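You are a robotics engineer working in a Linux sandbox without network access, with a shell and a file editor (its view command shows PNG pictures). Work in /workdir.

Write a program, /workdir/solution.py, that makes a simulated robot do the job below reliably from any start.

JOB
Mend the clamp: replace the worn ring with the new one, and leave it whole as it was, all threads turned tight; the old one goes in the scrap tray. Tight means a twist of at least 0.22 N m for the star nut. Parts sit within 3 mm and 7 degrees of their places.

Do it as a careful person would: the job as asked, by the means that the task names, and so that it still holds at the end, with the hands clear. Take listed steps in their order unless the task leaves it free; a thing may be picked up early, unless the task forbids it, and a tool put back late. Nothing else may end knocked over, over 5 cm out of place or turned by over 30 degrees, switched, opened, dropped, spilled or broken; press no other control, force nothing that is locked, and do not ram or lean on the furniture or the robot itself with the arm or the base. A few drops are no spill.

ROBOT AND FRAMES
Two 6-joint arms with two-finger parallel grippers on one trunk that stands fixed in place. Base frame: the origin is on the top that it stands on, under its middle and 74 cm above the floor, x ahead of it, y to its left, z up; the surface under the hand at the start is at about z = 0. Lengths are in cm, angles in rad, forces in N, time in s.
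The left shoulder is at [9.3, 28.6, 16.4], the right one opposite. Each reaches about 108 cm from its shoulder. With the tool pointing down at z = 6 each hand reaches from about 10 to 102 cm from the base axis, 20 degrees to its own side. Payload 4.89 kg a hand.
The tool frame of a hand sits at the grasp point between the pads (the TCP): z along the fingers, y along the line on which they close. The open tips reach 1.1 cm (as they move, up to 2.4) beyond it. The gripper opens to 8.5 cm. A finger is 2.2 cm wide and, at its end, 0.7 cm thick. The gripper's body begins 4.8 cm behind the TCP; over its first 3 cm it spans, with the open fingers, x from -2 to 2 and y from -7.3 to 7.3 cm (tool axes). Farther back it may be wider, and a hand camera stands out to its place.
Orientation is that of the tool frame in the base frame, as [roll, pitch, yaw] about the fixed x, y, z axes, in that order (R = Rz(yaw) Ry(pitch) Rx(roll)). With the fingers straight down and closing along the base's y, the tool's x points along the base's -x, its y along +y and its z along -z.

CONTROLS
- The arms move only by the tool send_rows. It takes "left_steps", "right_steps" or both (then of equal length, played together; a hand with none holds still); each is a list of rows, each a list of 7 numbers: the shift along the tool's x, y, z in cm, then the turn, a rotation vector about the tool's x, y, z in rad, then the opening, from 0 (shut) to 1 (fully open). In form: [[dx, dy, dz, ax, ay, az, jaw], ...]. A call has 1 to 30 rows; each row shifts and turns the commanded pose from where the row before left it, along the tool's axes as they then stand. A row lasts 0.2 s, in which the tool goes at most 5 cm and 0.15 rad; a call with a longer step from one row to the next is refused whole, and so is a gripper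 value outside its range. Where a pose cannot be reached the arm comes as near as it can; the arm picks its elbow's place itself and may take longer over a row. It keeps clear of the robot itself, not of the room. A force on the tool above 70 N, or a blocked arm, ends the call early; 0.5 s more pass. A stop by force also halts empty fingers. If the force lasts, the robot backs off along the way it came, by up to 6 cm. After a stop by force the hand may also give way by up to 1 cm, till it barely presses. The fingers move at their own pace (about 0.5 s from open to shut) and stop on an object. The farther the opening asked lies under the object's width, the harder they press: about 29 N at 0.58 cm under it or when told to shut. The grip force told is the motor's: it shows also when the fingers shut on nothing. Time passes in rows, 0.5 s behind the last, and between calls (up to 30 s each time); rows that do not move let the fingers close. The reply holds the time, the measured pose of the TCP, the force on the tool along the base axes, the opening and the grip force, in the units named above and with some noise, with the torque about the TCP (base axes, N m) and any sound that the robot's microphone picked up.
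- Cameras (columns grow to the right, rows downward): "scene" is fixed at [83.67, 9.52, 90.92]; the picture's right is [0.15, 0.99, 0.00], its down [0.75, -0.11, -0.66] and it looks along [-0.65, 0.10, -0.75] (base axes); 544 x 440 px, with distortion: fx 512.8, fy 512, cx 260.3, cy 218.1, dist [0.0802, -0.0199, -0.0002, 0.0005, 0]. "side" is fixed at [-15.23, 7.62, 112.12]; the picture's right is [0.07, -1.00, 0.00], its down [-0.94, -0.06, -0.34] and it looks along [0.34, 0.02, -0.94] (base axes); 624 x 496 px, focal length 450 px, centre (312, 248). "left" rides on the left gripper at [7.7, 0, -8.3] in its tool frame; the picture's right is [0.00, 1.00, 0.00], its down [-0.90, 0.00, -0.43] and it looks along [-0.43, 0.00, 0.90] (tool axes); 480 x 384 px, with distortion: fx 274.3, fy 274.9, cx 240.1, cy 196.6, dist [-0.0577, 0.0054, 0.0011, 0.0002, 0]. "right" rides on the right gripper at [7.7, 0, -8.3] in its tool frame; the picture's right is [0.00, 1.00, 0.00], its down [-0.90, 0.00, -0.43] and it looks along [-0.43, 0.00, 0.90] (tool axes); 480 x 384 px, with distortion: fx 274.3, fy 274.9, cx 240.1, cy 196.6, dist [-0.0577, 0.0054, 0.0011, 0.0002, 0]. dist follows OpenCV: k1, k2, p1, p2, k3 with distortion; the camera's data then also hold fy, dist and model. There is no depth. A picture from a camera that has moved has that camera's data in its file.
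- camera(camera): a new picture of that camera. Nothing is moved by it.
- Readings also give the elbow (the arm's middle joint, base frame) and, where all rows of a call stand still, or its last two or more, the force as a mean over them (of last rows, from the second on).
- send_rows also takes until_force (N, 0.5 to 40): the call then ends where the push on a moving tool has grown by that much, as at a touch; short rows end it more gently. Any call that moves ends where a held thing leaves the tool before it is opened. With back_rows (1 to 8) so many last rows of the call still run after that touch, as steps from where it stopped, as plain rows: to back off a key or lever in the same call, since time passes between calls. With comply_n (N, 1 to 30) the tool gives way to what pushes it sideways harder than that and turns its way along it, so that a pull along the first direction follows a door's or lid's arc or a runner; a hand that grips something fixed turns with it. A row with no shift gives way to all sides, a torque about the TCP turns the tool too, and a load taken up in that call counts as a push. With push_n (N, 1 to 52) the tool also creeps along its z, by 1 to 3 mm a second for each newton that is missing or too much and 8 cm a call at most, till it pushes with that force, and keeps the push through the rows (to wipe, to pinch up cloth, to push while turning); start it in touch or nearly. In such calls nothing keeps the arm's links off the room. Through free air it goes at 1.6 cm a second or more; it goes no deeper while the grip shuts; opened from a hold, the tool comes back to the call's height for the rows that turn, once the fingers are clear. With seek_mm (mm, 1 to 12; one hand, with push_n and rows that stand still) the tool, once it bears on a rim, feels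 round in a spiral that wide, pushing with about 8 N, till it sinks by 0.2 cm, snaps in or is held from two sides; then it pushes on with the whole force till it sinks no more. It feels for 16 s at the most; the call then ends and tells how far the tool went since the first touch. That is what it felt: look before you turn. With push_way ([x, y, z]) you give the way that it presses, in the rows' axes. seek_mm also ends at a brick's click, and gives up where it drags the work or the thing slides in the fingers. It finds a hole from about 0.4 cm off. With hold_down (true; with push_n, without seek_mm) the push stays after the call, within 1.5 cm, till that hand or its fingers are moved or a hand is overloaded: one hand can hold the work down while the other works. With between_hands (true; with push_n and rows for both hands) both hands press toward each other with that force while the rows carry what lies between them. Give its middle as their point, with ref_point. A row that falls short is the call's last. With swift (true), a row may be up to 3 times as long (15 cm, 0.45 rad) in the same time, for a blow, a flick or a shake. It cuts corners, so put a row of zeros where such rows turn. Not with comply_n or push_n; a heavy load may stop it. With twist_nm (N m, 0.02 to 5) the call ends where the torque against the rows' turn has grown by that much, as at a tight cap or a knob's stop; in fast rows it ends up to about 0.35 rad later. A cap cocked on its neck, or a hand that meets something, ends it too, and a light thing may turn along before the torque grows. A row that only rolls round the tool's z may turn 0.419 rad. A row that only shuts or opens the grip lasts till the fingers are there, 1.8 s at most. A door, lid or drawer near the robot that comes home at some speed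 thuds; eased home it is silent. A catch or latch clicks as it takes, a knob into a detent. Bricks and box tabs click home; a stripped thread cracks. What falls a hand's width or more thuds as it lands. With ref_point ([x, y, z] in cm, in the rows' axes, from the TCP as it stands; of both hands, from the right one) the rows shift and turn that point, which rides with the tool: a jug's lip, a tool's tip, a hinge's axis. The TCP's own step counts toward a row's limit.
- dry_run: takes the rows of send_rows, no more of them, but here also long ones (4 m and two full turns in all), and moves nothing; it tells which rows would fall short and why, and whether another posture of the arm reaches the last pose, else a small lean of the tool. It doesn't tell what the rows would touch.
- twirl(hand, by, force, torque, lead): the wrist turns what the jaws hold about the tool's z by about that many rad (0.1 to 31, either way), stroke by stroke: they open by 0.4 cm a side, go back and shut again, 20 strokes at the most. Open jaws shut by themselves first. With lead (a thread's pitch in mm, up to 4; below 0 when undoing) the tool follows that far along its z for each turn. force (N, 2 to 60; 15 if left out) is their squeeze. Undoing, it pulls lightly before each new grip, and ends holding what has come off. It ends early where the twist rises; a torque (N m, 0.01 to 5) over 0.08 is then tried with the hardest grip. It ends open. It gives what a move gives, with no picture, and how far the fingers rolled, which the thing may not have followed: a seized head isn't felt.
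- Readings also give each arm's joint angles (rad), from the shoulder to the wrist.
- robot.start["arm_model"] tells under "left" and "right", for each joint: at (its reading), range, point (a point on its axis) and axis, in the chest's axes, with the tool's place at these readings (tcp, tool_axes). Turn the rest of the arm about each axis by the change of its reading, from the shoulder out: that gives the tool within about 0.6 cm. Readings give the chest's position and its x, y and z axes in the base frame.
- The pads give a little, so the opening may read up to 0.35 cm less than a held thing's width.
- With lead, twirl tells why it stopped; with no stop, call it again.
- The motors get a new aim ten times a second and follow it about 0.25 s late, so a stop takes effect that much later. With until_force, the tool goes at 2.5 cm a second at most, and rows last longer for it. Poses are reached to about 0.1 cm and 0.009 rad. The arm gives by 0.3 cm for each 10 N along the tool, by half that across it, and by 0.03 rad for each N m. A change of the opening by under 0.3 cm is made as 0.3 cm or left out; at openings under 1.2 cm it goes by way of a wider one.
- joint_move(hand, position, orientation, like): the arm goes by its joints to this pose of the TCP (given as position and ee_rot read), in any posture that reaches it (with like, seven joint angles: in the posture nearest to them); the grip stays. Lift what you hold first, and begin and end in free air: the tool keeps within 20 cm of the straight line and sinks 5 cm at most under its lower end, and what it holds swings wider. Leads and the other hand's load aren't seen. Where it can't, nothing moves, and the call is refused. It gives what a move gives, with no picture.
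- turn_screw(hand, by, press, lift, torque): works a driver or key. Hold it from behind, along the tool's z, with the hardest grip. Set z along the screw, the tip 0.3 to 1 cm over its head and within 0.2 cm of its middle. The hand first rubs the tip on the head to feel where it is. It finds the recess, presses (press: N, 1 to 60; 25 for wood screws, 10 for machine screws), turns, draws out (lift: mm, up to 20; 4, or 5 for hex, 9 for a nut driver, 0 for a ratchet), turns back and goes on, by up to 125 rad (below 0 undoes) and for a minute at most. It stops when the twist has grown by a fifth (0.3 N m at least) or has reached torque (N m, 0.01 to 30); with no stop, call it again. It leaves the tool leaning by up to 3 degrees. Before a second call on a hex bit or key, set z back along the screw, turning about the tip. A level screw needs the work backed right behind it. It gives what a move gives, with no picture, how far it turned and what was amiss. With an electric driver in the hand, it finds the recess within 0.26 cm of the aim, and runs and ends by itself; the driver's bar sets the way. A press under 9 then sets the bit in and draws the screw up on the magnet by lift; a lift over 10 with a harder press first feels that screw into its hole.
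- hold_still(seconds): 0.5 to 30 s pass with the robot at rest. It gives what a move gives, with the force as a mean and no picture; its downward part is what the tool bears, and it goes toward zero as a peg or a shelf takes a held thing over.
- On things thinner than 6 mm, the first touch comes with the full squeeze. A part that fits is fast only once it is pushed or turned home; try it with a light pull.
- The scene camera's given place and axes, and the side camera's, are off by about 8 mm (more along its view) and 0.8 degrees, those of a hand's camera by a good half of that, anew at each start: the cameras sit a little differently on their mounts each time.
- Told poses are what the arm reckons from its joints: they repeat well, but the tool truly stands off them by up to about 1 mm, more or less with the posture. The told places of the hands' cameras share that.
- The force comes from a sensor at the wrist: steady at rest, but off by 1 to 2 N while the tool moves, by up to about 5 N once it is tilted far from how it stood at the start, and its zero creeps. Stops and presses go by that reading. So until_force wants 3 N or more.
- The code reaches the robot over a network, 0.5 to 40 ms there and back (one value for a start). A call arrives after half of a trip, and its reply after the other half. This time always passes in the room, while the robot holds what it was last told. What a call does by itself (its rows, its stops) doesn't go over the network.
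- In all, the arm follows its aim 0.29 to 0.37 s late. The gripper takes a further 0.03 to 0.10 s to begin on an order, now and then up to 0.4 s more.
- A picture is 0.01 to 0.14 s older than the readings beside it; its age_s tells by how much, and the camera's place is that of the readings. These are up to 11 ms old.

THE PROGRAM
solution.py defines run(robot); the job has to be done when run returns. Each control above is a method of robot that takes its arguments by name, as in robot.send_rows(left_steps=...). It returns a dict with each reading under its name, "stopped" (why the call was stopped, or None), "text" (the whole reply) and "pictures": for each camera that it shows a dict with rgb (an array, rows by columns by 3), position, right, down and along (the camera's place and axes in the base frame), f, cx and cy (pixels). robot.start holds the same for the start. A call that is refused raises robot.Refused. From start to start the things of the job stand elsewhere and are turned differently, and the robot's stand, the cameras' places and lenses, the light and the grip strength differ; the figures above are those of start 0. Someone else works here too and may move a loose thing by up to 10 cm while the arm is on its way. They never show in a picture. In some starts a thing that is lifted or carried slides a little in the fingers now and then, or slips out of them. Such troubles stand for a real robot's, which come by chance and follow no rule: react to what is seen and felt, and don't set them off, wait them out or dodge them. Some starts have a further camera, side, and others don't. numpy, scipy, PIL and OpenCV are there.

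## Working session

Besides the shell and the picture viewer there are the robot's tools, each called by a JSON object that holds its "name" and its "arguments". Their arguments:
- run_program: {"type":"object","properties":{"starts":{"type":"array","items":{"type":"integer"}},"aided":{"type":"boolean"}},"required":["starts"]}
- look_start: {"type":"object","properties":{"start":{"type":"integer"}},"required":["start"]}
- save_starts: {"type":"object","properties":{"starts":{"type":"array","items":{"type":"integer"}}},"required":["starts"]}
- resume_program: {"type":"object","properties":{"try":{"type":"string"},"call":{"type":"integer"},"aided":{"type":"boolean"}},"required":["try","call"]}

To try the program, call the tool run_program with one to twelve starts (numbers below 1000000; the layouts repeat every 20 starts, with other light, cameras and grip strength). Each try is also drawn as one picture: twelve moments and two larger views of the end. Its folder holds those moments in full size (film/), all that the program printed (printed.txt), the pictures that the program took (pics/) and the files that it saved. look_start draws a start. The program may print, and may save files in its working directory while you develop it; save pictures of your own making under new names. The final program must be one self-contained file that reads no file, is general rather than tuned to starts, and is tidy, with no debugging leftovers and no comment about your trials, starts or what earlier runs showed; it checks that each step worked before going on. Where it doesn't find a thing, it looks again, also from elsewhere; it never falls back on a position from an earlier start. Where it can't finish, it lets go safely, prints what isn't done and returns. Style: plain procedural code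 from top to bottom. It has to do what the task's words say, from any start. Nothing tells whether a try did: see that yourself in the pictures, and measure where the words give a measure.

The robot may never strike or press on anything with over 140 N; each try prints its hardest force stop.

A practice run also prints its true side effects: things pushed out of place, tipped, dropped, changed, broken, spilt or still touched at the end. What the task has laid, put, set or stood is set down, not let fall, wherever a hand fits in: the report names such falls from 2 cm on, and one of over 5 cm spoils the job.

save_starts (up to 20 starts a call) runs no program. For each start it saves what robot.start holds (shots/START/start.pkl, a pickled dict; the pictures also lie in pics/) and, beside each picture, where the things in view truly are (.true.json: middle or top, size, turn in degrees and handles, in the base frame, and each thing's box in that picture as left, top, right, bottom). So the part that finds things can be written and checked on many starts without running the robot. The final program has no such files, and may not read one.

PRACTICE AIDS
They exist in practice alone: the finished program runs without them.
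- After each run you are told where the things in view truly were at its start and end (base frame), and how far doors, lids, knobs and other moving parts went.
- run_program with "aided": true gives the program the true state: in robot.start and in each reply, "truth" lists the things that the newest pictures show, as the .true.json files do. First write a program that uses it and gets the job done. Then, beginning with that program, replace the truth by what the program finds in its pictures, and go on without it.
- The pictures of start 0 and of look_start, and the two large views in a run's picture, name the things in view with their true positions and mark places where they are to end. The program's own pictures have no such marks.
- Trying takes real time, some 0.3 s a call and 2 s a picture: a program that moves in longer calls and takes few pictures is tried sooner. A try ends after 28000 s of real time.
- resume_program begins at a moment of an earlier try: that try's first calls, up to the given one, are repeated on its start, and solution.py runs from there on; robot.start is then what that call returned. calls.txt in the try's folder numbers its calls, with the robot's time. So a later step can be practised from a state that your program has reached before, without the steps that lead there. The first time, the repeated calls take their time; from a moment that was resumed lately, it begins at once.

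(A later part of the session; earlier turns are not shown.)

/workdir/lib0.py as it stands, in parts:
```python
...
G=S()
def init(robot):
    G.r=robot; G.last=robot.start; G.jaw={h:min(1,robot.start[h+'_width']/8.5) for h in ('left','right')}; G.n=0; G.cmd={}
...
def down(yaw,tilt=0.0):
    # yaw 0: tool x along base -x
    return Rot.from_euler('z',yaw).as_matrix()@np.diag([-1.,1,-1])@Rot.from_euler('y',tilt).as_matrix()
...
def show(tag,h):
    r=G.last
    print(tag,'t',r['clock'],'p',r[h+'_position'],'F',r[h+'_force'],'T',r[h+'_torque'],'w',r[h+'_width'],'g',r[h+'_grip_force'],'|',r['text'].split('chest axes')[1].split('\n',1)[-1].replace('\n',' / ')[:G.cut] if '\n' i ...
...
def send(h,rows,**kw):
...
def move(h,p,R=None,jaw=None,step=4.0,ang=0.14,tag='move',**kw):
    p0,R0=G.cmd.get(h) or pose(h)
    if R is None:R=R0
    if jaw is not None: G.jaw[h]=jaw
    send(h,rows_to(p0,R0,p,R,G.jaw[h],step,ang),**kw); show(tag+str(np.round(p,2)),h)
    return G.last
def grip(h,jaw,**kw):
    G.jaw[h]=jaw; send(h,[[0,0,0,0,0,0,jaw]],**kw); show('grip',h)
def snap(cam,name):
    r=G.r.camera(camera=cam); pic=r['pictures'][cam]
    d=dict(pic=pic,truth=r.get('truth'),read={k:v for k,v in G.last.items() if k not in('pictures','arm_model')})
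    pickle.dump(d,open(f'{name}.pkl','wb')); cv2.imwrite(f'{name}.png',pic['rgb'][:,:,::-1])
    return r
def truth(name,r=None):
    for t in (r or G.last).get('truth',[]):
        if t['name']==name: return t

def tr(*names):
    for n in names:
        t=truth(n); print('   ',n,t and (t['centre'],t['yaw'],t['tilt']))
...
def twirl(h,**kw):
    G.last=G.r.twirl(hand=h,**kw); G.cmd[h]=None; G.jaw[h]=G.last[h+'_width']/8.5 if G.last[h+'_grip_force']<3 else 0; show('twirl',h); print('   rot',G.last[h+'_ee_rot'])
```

View /workdir/v/a.png

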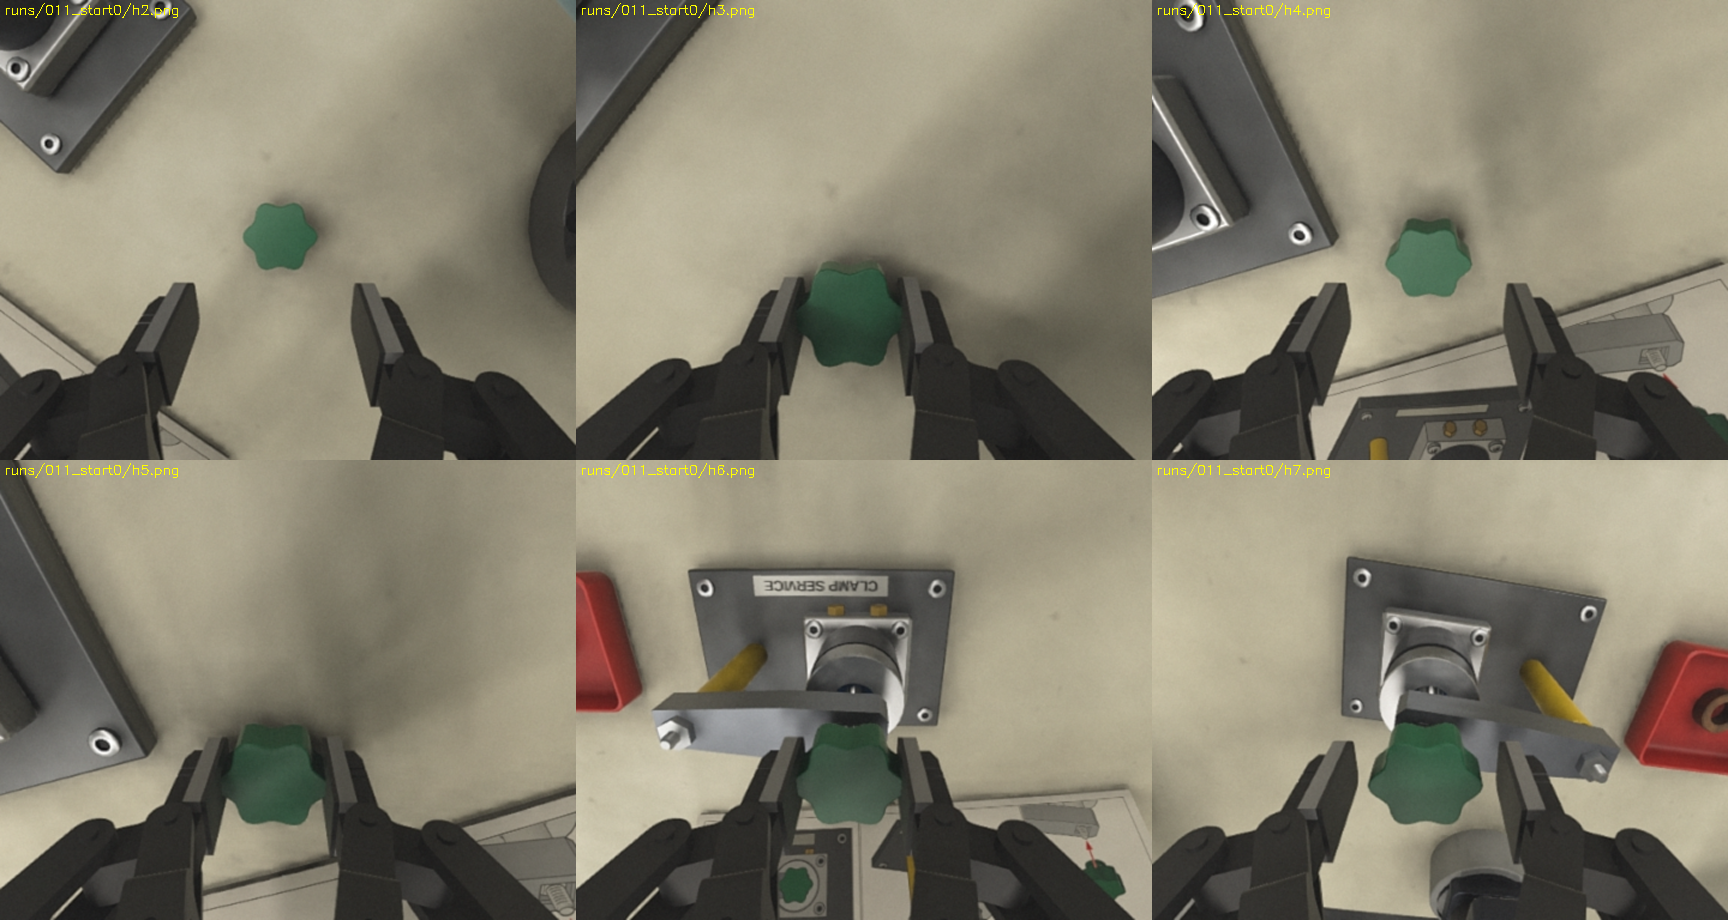

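```bash
cd /workdir; cat > exp.py <<'E'
def run(robot):
    init(robot); h='left'; G.cut=400
    G.last=robot.hold_still(seconds=0.5); G.jaw[h]=5.48/8.5
    c=np.array([22.5,8.0,0]); Y=-math.pi/2
    for i in range(4):
        twirl(h,by=15,force=20,lead=1.25,torque=0.3); tr('star nut'); print(G.last["left joints allow a turn about the tool's z of"] if "left joints allow a turn about the tool's z of" in G.last else None, G.last['left_joint angles'])
        if G.last['stopped']: break
    t=truth('star nut'); N=(math.radians(t['yaw']))%(math.pi/3)-math.pi/3
    move(h,c+[0,0,17.5]); move(h,c+[0,0,17.5],down(-1.0)); move(h,c+[0,0,17.5],down(N)); move(h,c+[0,0,15.0],step=1); grip(h,0); snap(h,'i0')
    for i in range(14):
        send(h,[[0,0,0,0,0,0.01,0],[0,0,0,0,0,0,0],[0,0,0,0,0,0,0]]); show('t',h); print('   ',G.last['left_ee_rot'],truth('star nut')['yaw'])
        if abs(G.last['left_torque'][2])>0.4: break
E
cat lib0.py exp.py > solution.py
```

```text
(no output)
```

{"name": "resume_program", "arguments": {"try": "runs/011_start0", "call": 274, "aided": true}}

```text
start 0: the program ran to its end; ended at 749 s after 16 calls; force stops 0; side effects: swing nut is still touched; picture: runs/012_start0/film.png
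truly, at the start (base frame, cm): new ring middle [3.7, 14.0, 0.7], turned -11.0 degrees; clamp arm middle [22.5, 4.4, 11.9], turned -90.0 degrees; chip guard middle [22.5, 8.0, 8.0], turned -90.0 degrees; star nut middle [22.5, 8.0, 13.4], turned -90.0 degrees; swing scrap top [21.5, -16.0, 0.4], turned -90.0 degrees; leaflet middle [47.1, 13.9, 13.3], turned -85.0 degrees; leaflet middle [85.1, 7.0, 13.3], turned 90.0 degrees
truly, at the end (base frame, cm): clamp arm middle [22.4, 4.5, 11.9], turned -92.0 degrees; chip guard middle [22.5, 8.0, 8.1], turned -91.0 degrees; star nut middle [22.5, 8.0, 13.4], turned -87.0 degrees; worn ring middle [21.5, -16.0, 1.1], turned -90.0 degrees; swing scrap top [21.5, -16.0, 0.4], turned -90.0 degrees; leaflet middle [47.1, 13.9, 13.3], turned -85.0 degrees; scrap tray middle [21.5, -16.0, 1.5], turned -90.0 degrees; leaflet middle [85.1, 7.0, 13.3], turned 90.0 degrees
twirl t 644.6 p [22.44, 8.01, 15.42] F [0.0, 0.7, 0.0] T [-0.07, -0.01, 0.01] w 5.48 g 0.0 | fingers rolled: 14.992 / strokes: 6
   rot [3.138, 0.002, 0.86]
    star nut ([22.5, 8.0, 13.8], -41.0, 0)
None [0.757, -0.225, 0.0, 2.281, 2.059, 1.569, -1.524]
twirl t 707.6 p [22.45, 8.03, 15.14] F [-0.3, 0.4, -0.9] T [-0.04, -0.04, 0.02] w 5.48 g 0.1 | fingers rolled: 14.992 / strokes: 6
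   rot [3.14, 0.004, 1.573]
    star nut ([22.5, 8.0, 13.5], 180.0, 0)
None [0.756, -0.222, 0.0, 2.286, 2.068, 1.569, -0.813]
twirl t 734.8 p [22.47, 8.04, 15.07] F [-0.1, 1.2, -0.3] T [-0.16, 0.0, 0.0] w 5.44 g 0.0 | fingers rolled: 3.927 / strokes: 4 / stopped: the twist at the wrist rose to the torque asked for
   rot [3.138, 0.003, 1.093]
    star nut ([22.5, 8.0, 13.4], -86.0, 0)
None [0.754, -0.222, 0.0, 2.288, 2.072, 1.567, -1.295]
move[22.5  8.  17.5] t 735.6 p [22.47, 8.03, 17.55] F [-1.5, 0.8, -0.4] T [-0.09, -0.19, -0.02] w 5.48 g 0.1 | 
move[22.5  8.  17.5] t 737.8 p [22.46, 8.02, 17.51] F [0.5, 0.3, -0.5] T [-0.04, 0.08, 0.0] w 5.48 g 0.0 | 
move[22.5  8.  17.5] t 739.2 p [22.45, 8.02, 17.5] F [-0.3, 0.7, -0.2] T [-0.08, -0.03, -0.01] w 5.48 g 0.0 | 
move[22.5  8.  15. ] t 740.5 p [22.46, 8.0, 15.05] F [0.0, 0.4, 0.2] T [-0.07, 0.0, 0.01] w 5.44 g 0.0 | 
grip t 741.5 p [22.46, 8.02, 15.08] F [-0.7, -0.3, 0.9] T [0.28, -0.28, -0.21] w 3.72 g 29.1 | 
t t 742.7 p [22.46, 8.01, 15.08] F [-1.6, 2.3, 1.8] T [-0.12, -0.27, 0.27] w 3.72 g 29.1 | 
    [3.138, 0.003, 2.684] -86.0
t t 743.9 p [22.46, 8.02, 15.07] F [-0.6, -1.4, -0.8] T [0.47, -0.3, 0.07] w 3.72 g 28.3 | 
    [3.138, 0.004, 2.674] -86.0
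t t 745.2 p [22.46, 8.01, 15.07] F [-1.3, -1.5, 0.1] T [0.18, -0.14, 0.07] w 3.72 g 29.3 | 
    [3.14, 0.0, 2.667] -86.0
t t 746.4 p [22.46, 8.01, 15.07] F [-0.3, -1.9, 0.1] T [0.28, -0.14, 0.06] w 3.72 g 28.5 | 
    [3.138, 0.0, 2.655] -87.0
t t 747.7 p [22.46, 8.02, 15.06] F [1.0, -0.3, 0.0] T [-0.28, 0.32, 0.31] w 3.72 g 29.0 | 
    [3.14, 0.004, 2.649] -87.0
t t 748.9 p [22.45, 8.02, 15.06] F [-0.7, 2.4, 1.1] T [-0.37, 0.08, 0.43] w 3.72 g 28.9 | 
    [3.137, 0.003, 2.637] -87.0
```

```bash
cd /workdir; d=$(ls -d runs/* | tail -1); echo $d; head -26 $d/printed.txt | cut -c1-400
```

```text
runs/012_start0
twirl t 644.6 p [22.44, 8.01, 15.42] F [0.0, 0.7, 0.0] T [-0.07, -0.01, 0.01] w 5.48 g 0.0 | fingers rolled: 14.992 / strokes: 6
   rot [3.138, 0.002, 0.86]
    star nut ([22.5, 8.0, 13.8], -41.0, 0)
None [0.757, -0.225, 0.0, 2.281, 2.059, 1.569, -1.524]
twirl t 707.6 p [22.45, 8.03, 15.14] F [-0.3, 0.4, -0.9] T [-0.04, -0.04, 0.02] w 5.48 g 0.1 | fingers rolled: 14.992 / strokes: 6
   rot [3.14, 0.004, 1.573]
    star nut ([22.5, 8.0, 13.5], 180.0, 0)
None [0.756, -0.222, 0.0, 2.286, 2.068, 1.569, -0.813]
twirl t 734.8 p [22.47, 8.04, 15.07] F [-0.1, 1.2, -0.3] T [-0.16, 0.0, 0.0] w 5.44 g 0.0 | fingers rolled: 3.927 / strokes: 4 / stopped: the twist at the wrist rose to the torque asked for
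   rot [3.138, 0.003, 1.093]
    star nut ([22.5, 8.0, 13.4], -86.0, 0)
None [0.754, -0.222, 0.0, 2.288, 2.072, 1.567, -1.295]
move[22.5  8.  17.5] t 735.6 p [22.47, 8.03, 17.55] F [-1.5, 0.8, -0.4] T [-0.09, -0.19, -0.02] w 5.48 g 0.1 | 
move[22.5  8.  17.5] t 737.8 p [22.46, 8.02, 17.51] F [0.5, 0.3, -0.5] T [-0.04, 0.08, 0.0] w 5.48 g 0.0 | 
move[22.5  8.  17.5] t 739.2 p [22.45, 8.02, 17.5] F [-0.3, 0.7, -0.2] T [-0.08, -0.03, -0.01] w 5.48 g 0.0 | 
move[22.5  8.  15. ] t 740.5 p [22.46, 8.0, 15.05] F [0.0, 0.4, 0.2] T [-0.07, 0.0, 0.01] w 5.44 g 0.0 | 
grip t 741.5 p [22.46, 8.02, 15.08] F [-0.7, -0.3, 0.9] T [0.28, -0.28, -0.21] w 3.72 g 29.1 | 
t t 742.7 p [22.46, 8.01, 15.08] F [-1.6, 2.3, 1.8] T [-0.12, -0.27, 0.27] w 3.72 g 29.1 | 
    [3.138, 0.003, 2.684] -86.0
t t 743.9 p [22.46, 8.02, 15.07] F [-0.6, -1.4, -0.8] T [0.47, -0.3, 0.07] w 3.72 g 28.3 | 
    [3.138, 0.004, 2.674] -86.0
t t 745.2 p [22.46, 8.01, 15.07] F [-1.3, -1.5, 0.1] T [0.18, -0.14, 0.07] w 3.72 g 29.3 | 
    [3.14, 0.0, 2.667] -86.0
t t 746.4 p [22.46, 8.01, 15.07] F [-0.3, -1.9, 0.1] T [0.28, -0.14, 0.06] w 3.72 g 28.5 | 
    [3.138, 0.0, 2.655] -87.0
t t 747.7 p [22.46, 8.02, 15.06] F [1.0, -0.3, 0.0] T [-0.28, 0.32, 0.31] w 3.72 g 29.0 | 
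```

```bash
cd /workdir; grep " 735.6 " runs/012_start0/calls.txt; cat > exp.py <<'E'
def run(robot):
    init(robot); h='left'; G.cut=400
    G.last=robot.hold_still(seconds=0.5); G.jaw[h]=5.48/8.5
    c=np.array([22.5,8.0,0]); Y=-math.pi/2
    t=truth('star nut'); N=(math.radians(t['yaw']))%(math.pi/3)-math.pi/3+math.pi/6
    move(h,c+[0,0,17.5],down(-1.0)); move(h,c+[0,0,17.5],down(N)); move(h,c+[0,0,15.0],step=1); grip(h,0); snap(h,'i0')
    for i in range(45):
        send(h,[[0,0,0,0,0,0.02,0]]); T=[G.last['left_torque'][2]]; hd=[G.last.get('heard')]
        for k in range(2):
            G.last=robot.hold_still(seconds=0.5); T.append(G.last['left_torque'][2]); hd.append(G.last.get('heard'))
        print(i,T,G.last['left_ee_rot'][2],G.last['left_width'],truth('star nut')['yaw'],[x for x in hd if x])
E
cat lib0.py exp.py > solution.py
```

```text
279 735.6 s send_rows
```

{"name": "resume_program", "arguments": {"try": "runs/012_start0", "call": 279, "aided": true}}

```text
start 0: the program ran to its end; ended at 872 s after 141 calls; force stops 0; side effects: swing nut is still touched; picture: runs/013_start0/film.png
truly, at the start (base frame, cm): new ring middle [3.7, 14.0, 0.7], turned -11.0 degrees; clamp arm middle [22.5, 4.4, 11.9], turned -90.0 degrees; chip guard middle [22.5, 8.0, 8.0], turned -90.0 degrees; star nut middle [22.5, 8.0, 13.4], turned -90.0 degrees; swing scrap top [21.5, -16.0, 0.4], turned -90.0 degrees; leaflet middle [47.1, 13.9, 13.3], turned -85.0 degrees; leaflet middle [85.1, 7.0, 13.3], turned 90.0 degrees
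truly, at the end (base frame, cm): clamp arm middle [22.4, 4.5, 11.9], turned -92.0 degrees; chip guard middle [22.5, 8.0, 8.1], turned -91.0 degrees; star nut middle [22.5, 8.0, 13.4], turned -104.0 degrees; worn ring middle [21.5, -16.0, 1.1], turned -90.0 degrees; swing scrap top [21.5, -16.0, 0.4], turned -90.0 degrees; leaflet middle [47.1, 13.9, 13.3], turned -85.0 degrees; scrap tray middle [21.5, -16.0, 1.5], turned -90.0 degrees; leaflet middle [85.1, 7.0, 13.3], turned 90.0 degrees
move[22.5  8.  17.5] t 738.8 p [22.53, 7.93, 17.51] F [-0.6, 1.2, -0.9] T [-0.17, -0.08, -0.01] w 5.48 g 0.0 | 
move[22.5  8.  17.5] t 741.0 p [22.5, 7.94, 17.48] F [0.3, 0.5, -0.8] T [-0.06, 0.05, 0.0] w 5.48 g 0.0 | 
move[22.5  8.  15. ] t 742.3 p [22.47, 7.93, 15.03] F [-0.8, 0.3, 0.6] T [-0.04, -0.11, 0.01] w 5.44 g 0.1 | 
grip t 743.9 p [22.47, 8.0, 15.04] F [1.9, 2.3, -0.2] T [0.05, 0.16, 0.08] w 3.72 g 28.7 | 
0 [0.41, 0.11, 0.26] -3.086 3.72 -86.0 []
1 [0.39, 0.14, 0.1] -3.109 3.72 -87.0 []
2 [0.39, 0.38, 0.0] -3.126 3.72 -88.0 []
3 [0.44, 0.09, 0.28] 3.133 3.72 -89.0 []
4 [0.53, 0.11, 0.2] 3.115 3.72 -89.0 []
5 [0.54, 0.14, 0.33] 3.096 3.72 -90.0 []
6 [0.52, 0.29, 0.27] 3.075 3.72 -90.0 []
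7 [0.41, 0.08, 0.31] 3.057 3.72 -91.0 []
8 [0.37, 0.37, 0.0] 3.037 3.72 -91.0 []
9 [0.51, 0.09, 0.28] 3.012 3.68 -91.0 []
10 [0.43, 0.35, 0.03] 2.997 3.68 -92.0 []
11 [0.43, 0.1, -0.09] 2.974 3.68 -92.0 []
12 [0.43, 0.02, 0.12] 2.955 3.68 -92.0 []
13 [0.24, -0.02, 0.15] 2.937 3.68 -92.0 []
14 [0.31, 0.06, 0.14] 2.91 3.64 -93.0 []
15 [0.26, -0.06, -0.18] 2.892 3.64 -93.0 []
16 [0.17, -0.03, 0.17] 2.872 3.64 -93.0 []
17 [0.29, 0.09, 0.13] 2.853 3.6 -93.0 []
18 [0.36, 0.05, 0.29] 2.833 3.6 -93.0 []
19 [0.44, 0.44, 0.25] 2.817 3.6 -93.0 []
20 [0.55, 0.47, 0.3] 2.796 3.6 -94.0 []
21 [0.63, 0.3, -0.03] 2.775 3.6 -95.0 []
22 [0.55, 0.35, 0.28] 2.754 3.6 -95.0 []
23 [0.65, 0.09, 0.31] 2.742 3.64 -96.0 []
24 [0.66, 0.29, 0.52] 2.719 3.64 -97.0 []
25 [0.47, 0.33, -0.03] 2.7 3.64 -97.0 []
26 [0.5, 0.63, 0.49] 2.681 3.64 -98.0 []
27 [0.3, 0.13, 0.16] 2.66 3.64 -99.0 []
28 [0.69, 0.44, 0.02] 2.64 3.64 -99.0 []
29 [0.38, 0.29, 0.0] 2.623 3.64 -100.0 []
30 [0.84, 0.7, 0.04] 2.599 3.68 -101.0 []
31 [0.74, 0.34, 0.02] 2.58 3.68 -101.0 []
32 [0.59, 0.64, 0.11] 2.558 3.68 -102.0 []
33 [0.66, 0.12, 0.38] 2.536 3.68 -102.0 []
34 [0.49, 0.02, -0.05] 2.517 3.68 -102.0 []
35 [0.42, 0.31, 0.34] 2.496 3.68 -103.0 []
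36 [0.56, 0.09, -0.06] 2.475 3.72 -103.0 []
37 [0.65, 0.22, -0.09] 2.454 3.72 -103.0 []
38 [0.59, 0.02, 0.03] 2.435 3.72 -104.0 []
39 [0.41, 0.21, 0.5] 2.41 3.72 -104.0 []
40 [0.51, 0.49, 0.09] 2.394 3.72 -104.0 []
41 [0.5, 0.27, -0.14] 2.372 3.72 -104.0 []
42 [0.28, 0.24, 0.17] 2.355 3.72 -104.0 []
43 [0.57, 0.06, -0.21] 2.33 3.72 -104.0 []
44 [0.32, 0.36, -0.16] 2.314 3.72 -104.0 []
```

```bash
cd /workdir; d=$(ls -d runs/* | tail -1); echo $d; head -16 $d/printed.txt | cut -c1-400
```

```text
runs/013_start0
move[22.5  8.  17.5] t 738.8 p [22.53, 7.93, 17.51] F [-0.6, 1.2, -0.9] T [-0.17, -0.08, -0.01] w 5.48 g 0.0 | 
move[22.5  8.  17.5] t 741.0 p [22.5, 7.94, 17.48] F [0.3, 0.5, -0.8] T [-0.06, 0.05, 0.0] w 5.48 g 0.0 | 
move[22.5  8.  15. ] t 742.3 p [22.47, 7.93, 15.03] F [-0.8, 0.3, 0.6] T [-0.04, -0.11, 0.01] w 5.44 g 0.1 | 
grip t 743.9 p [22.47, 8.0, 15.04] F [1.9, 2.3, -0.2] T [0.05, 0.16, 0.08] w 3.72 g 28.7 | 
0 [0.41, 0.11, 0.26] -3.086 3.72 -86.0 []
1 [0.39, 0.14, 0.1] -3.109 3.72 -87.0 []
2 [0.39, 0.38, 0.0] -3.126 3.72 -88.0 []
3 [0.44, 0.09, 0.28] 3.133 3.72 -89.0 []
4 [0.53, 0.11, 0.2] 3.115 3.72 -89.0 []
5 [0.54, 0.14, 0.33] 3.096 3.72 -90.0 []
6 [0.52, 0.29, 0.27] 3.075 3.72 -90.0 []
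7 [0.41, 0.08, 0.31] 3.057 3.72 -91.0 []
8 [0.37, 0.37, 0.0] 3.037 3.72 -91.0 []
9 [0.51, 0.09, 0.28] 3.012 3.68 -91.0 []
10 [0.43, 0.35, 0.03] 2.997 3.68 -92.0 []
11 [0.43, 0.1, -0.09] 2.974 3.68 -92.0 []
```

```bash
cd /workdir; cat > aided.py <<'E'
import math, time, pickle
import numpy as np, cv2
from scipy.spatial.transform import Rotation as Rot
np.set_printoptions(precision=2, suppress=True, linewidth=160)
class S: pass
G=S(); h='left'; BASE=np.array([6,42.]); LOG=[]
def down(yaw,tilt=0.0):
    return Rot.from_euler('z',yaw).as_matrix()@np.diag([-1.,1,-1])@Rot.from_euler('y',tilt).as_matrix()
def pose():
    return np.array(G.last[h+'_position'],float), Rot.from_euler('xyz',G.last[h+'_ee_rot']).as_matrix()
def sync():
    p,R=pose(); G.p=p; G.R=R
    hd=-G.last['left_joint angles'][0]
    y=math.atan2(-R[0,1],R[1,1]); G.yaw=hd+(y-hd+math.pi)%(2*math.pi)-math.pi; G.tilt=math.asin(R[2,0])
def truth(name):
    for t in G.last.get('truth',[]):
        if t['name']==name: G.seen[name]=t
    return G.seen.get(name)
def log(tag):
    r=G.last; ex=r['text'].split('chest axes')[1].split('\n',1); s=''
    if G.held:
        t=truth(G.held); p,R=pose(); s=f"IN {G.held} {R.T@(np.array(t['centre'])-p)} yaw {(t['yaw']-math.degrees(G.yaw))%360:.0f} tilt {t['tilt']}"
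    print(tag,'t',r['clock'],r[h+'_position'],'F',r[h+'_force'],'w',r[h+'_width'],'g',r[h+'_grip_force'],s,'|',ex[1].replace('\n',' / ')[:90] if len(ex)>1 else '')
class Lost(Exception): pass
def go(p,yaw=None,tilt=None,jaw=None,step=3.0,**kw):
    yaw=G.yaw if yaw is None else yaw; tilt=G.tilt if tilt is None else tilt
    if jaw is not None: G.jaw=jaw/8.5
    p=np.array(p,float); n=max(1,math.ceil(max(np.linalg.norm(p-G.p)/step,(abs(yaw-G.yaw)+abs(tilt-G.tilt))/0.13)))
    rows=[];R=G.R
    for i in range(1,n+1):
        R1=down(G.yaw+(yaw-G.yaw)*i/n,G.tilt+(tilt-G.tilt)*i/n)
        rows.append([float(v) for v in (*(R.T@(p-G.p)/n),*Rot.from_matrix(R.T@R1).as_rotvec(),G.jaw)]); R=R1
    G.p,G.R,G.yaw,G.tilt=p,R,yaw,tilt
    for i in range(0,n,30):
        G.last=G.r.send_rows(left_steps=rows[i:i+30],**kw)
        if G.last['stopped']: break
    log('go')
    if G.last['stopped'] or np.linalg.norm(pose()[0]-p)>0.6:
        if not G.last['stopped']: print('SHORT',p)
        sync()
    elif abs(G.last[h+'_force'][2])<5: G.p=G.p+0.4*(pose()[0]-G.p)
    if G.held and (G.last[h+'_width']<1 or 'left the tool' in (G.last['stopped'] or '')): raise Lost()
def grip(w): go(G.p,jaw=w)
def snap(name):
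    r=G.r.camera(camera=h); pic=r['pictures'][h]; G.n+=1
    for t in r['truth']: G.seen[t['name']]=t
    LOG.append(dict(name=name,pic=pic,truth=r['truth'],read={k:v for k,v in G.last.items() if k not in('pictures','arm_model','truth')}))
def seek(n,mm):
    G.last=G.r.send_rows(left_steps=[[0,0,0,0,0,0,G.jaw]],push_n=n,seek_mm=mm); sync(); log('seek')
def twirl(**kw):
    G.last=G.r.twirl(hand=h,**kw); sync(); G.jaw=G.last[h+'_width']/8.5 if G.last[h+'_grip_force']<3 else 0; log('twirl')
Y=-math.pi/2
def at(xy,z): return np.array([xy[0],xy[1],z])
def put(name,xy,z,w,yaw):
    go(at(G.p,max(G.p[2],17.5))); snap('held_'+name); go(at(xy,17.5),yaw); go(at(xy,z+1.2)); snap('low_'+name); go(at(xy,z-1),step=0.3,until_force=4); G.held=None; grip(w)
    go(at(xy,7.5)); snap('put_'+name); go(at(xy,18))
SP={'star nut':(2.9,6),'clamp arm':(2.6,5),'chip guard':(2.4,7.3),'new ring':(2.75,6),'worn ring':(2.75,6)}
def pick(name):
    z,w=SP[name]
    for k in range(3):
        t=truth(name); c=np.array(t['centre']); tilt=0; print('PICK',t)
        yaw=Y if c[0]>15 else -0.6
        if name=='clamp arm':
            yaw=math.radians(t['yaw']); c=c-1.1*np.array([math.cos(yaw),math.sin(yaw),0])
        r=np.linalg.norm(c[:2]-BASE)
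        if r<27: yaw=math.atan2(c[1]-42,c[0]-6)+0.5; tilt=0.3 if r>20 else 0.6
        ax=down(yaw,tilt)[:,2]; p=at(c,z-1.7)-1.7*ax+[0,0,0.5*tilt]
        go(at(G.p,max(G.p[2],18))); go(at(p-15*ax,18),yaw,tilt,jaw=w); snap('far_'+name); go(p-5*ax); snap('near_'+name); go(p,step=1,until_force=5); snap('open_'+name)
        if np.linalg.norm(np.array(truth(name)['centre'])-t['centre'])>0.5: print('MOVED'); go(p-10*ax); continue
        grip(0); G.held=name; snap('shut_'+name)
        if tilt:
            go(G.p+[0,0,15]); q=G.spots[3]; go(at(q,17),0); go(at(q,p[2]+1)); go(at(q,p[2]-1),step=0.3,until_force=4); G.held=None; grip(w); go(at(q,18)); continue
        go(at(G.p,17.5)); return
def job():
    c=np.array(truth('star nut')['centre'])[:2]; tray=np.array(truth('swing scrap')['top'])[:2]; ring=np.array(truth('new ring')['centre'])[:2]
    L=min([t for t in G.last['truth'] if t['name']=='leaflet'],key=lambda t:t['centre'][0]); a=math.radians(L['yaw']+90); ln=np.array([math.cos(a),math.sin(a)])
    spots=[]
    for k in range(4):
        best=None
        for x in np.arange(8,42,1.):
            for y in np.arange(-30,35,1.):
                p=np.array([x,y]); d=np.abs(p-c-[0,-3])-[5.5,8.5]; dt=np.abs(p-tray)-[5,6.5]
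                cl=min([np.linalg.norm(np.maximum(d,0))-5,np.linalg.norm(np.maximum(dt,0))-5,np.linalg.norm(p-ring)-9,(L['centre'][:2]-p)@ln-9.7-7,np.linalg.norm(p-BASE)-28,np.linalg.norm(p-[6,-42])-28,np.linalg.norm(p-[2,0])-13]+[np.linalg.norm(p-s)-10 for s in spots])
                sc=min(cl,1)*10-np.linalg.norm(p-c)
                if best is None or sc>best[0]: best=(sc,p)
        spots.append(best[1])
    G.spots=spots; print('spots',spots)
    go(at(G.p,38)); go([30,8,36],0,jaw=8.5); snap('survey0'); go([22,-4,36],0); snap('survey1'); go([24,16,36],0.5); snap('survey2')
    for i,(z,yw) in enumerate([(26,0),(19,0),(19,1.3),(19,Y),(19,-2.9)]):
        go(at(c,z),yw); snap(f'cal{i}')
    go(at(c,19),Y,jaw=5.6); go(at(c,15.0),step=1,until_force=5)
    for i in range(4):
        twirl(by=-21,force=20,lead=-1.25)
        if G.last['stopped']: break
        go(at(c,G.p[2]),tilt=0)
    G.held='star nut'; go(at(G.p,18.5),step=1)
    try: put('star nut',spots[1],2.9,6,Y)
    except Lost: lost()
    go(at(c-[0,2.5],18),Y,0,jaw=5); snap('bare_arm'); go(at(G.p,12.9),step=1,until_force=5); grip(0); G.held='clamp arm'; snap('ref_arm')
    try: go(at(G.p,17.5),step=0.5); put('clamp arm',spots[0],2.6,5,Y)
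    except Lost: lost()
    go(at(c,18),Y,jaw=7.3); snap('bare_guard'); go(at(c,9.4),step=1,until_force=5); grip(0); G.held='chip guard'; snap('ref_guard')
    try:
        for i in range(6):
            go(G.p+[0,0,0.2],step=0.1)
            if 'heard' in G.last: break
        go(at(c,17.5),step=1); put('chip guard',spots[2],2.4,7.3,Y)
    except Lost: lost()
    go(at(c,18),Y,jaw=6); snap('bare_worn'); go(at(c,9.8),step=1,until_force=5); grip(0); G.held='worn ring'; snap('ref_worn')
    try: go(at(c,17.5),step=1); put('worn ring',tray,3.2,5,Y)
    except Lost: lost()
    for name,off,z,w in (('new ring',0,9.75,6),('chip guard',0,9.5,7.3),('clamp arm',2.5,13.0,5),('star nut',0,15.8,6)):
        for k in range(2):
            try:
                pick(name); go(at(c-[0,off],18),Y); snap('over_'+name)
                p,R=pose(); t=np.array(truth(name)['centre'])+[0,3.6 if off else 0,0]
                go(at(c+p[:2]-t[:2],16.8)); go(at(G.p,z-0.5),step=0.3,until_force=4)
                for j in range(3):
                    if G.p[2]>z+0.25 or (j==0 and name=='star nut'): seek(8,4)
                snap('in_'+name)
                if name=='star nut': break
                G.held=None; grip(w); go(at(G.p,17.5),step=1); snap('done_'+name); break
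            except Lost: lost()
        if name=='chip guard':
            go(at(c,13),jaw=2.8); go(at(c,10),step=0.3,until_force=4); go(G.p-[0,0,0.9],step=0.15); go(at(c,12),jaw=4); go(at(c,18))
    G.held=None; twirl(by=3,force=20,lead=1.25,torque=0.3); go(at(G.p,19)); snap('end')
def lost():
    name=G.held; G.held=None; G.last=G.r.hold_still(seconds=2); log('LOST'); print('LOST',truth(name)); snap('lost_'+name); grip(7); go(at(G.p,22)); snap('lost2_'+name)
def run(robot):
    G.r=robot; G.last=robot.start; G.jaw=1; G.seen={}; G.held=None; G.n=0; sync()
    for n in ('star nut','swing scrap','new ring'): truth(n)
    try: job()
    finally: pickle.dump(LOG,open('log.pkl','wb'))
E
cp aided.py solution.py
```

```text
(no output)
```

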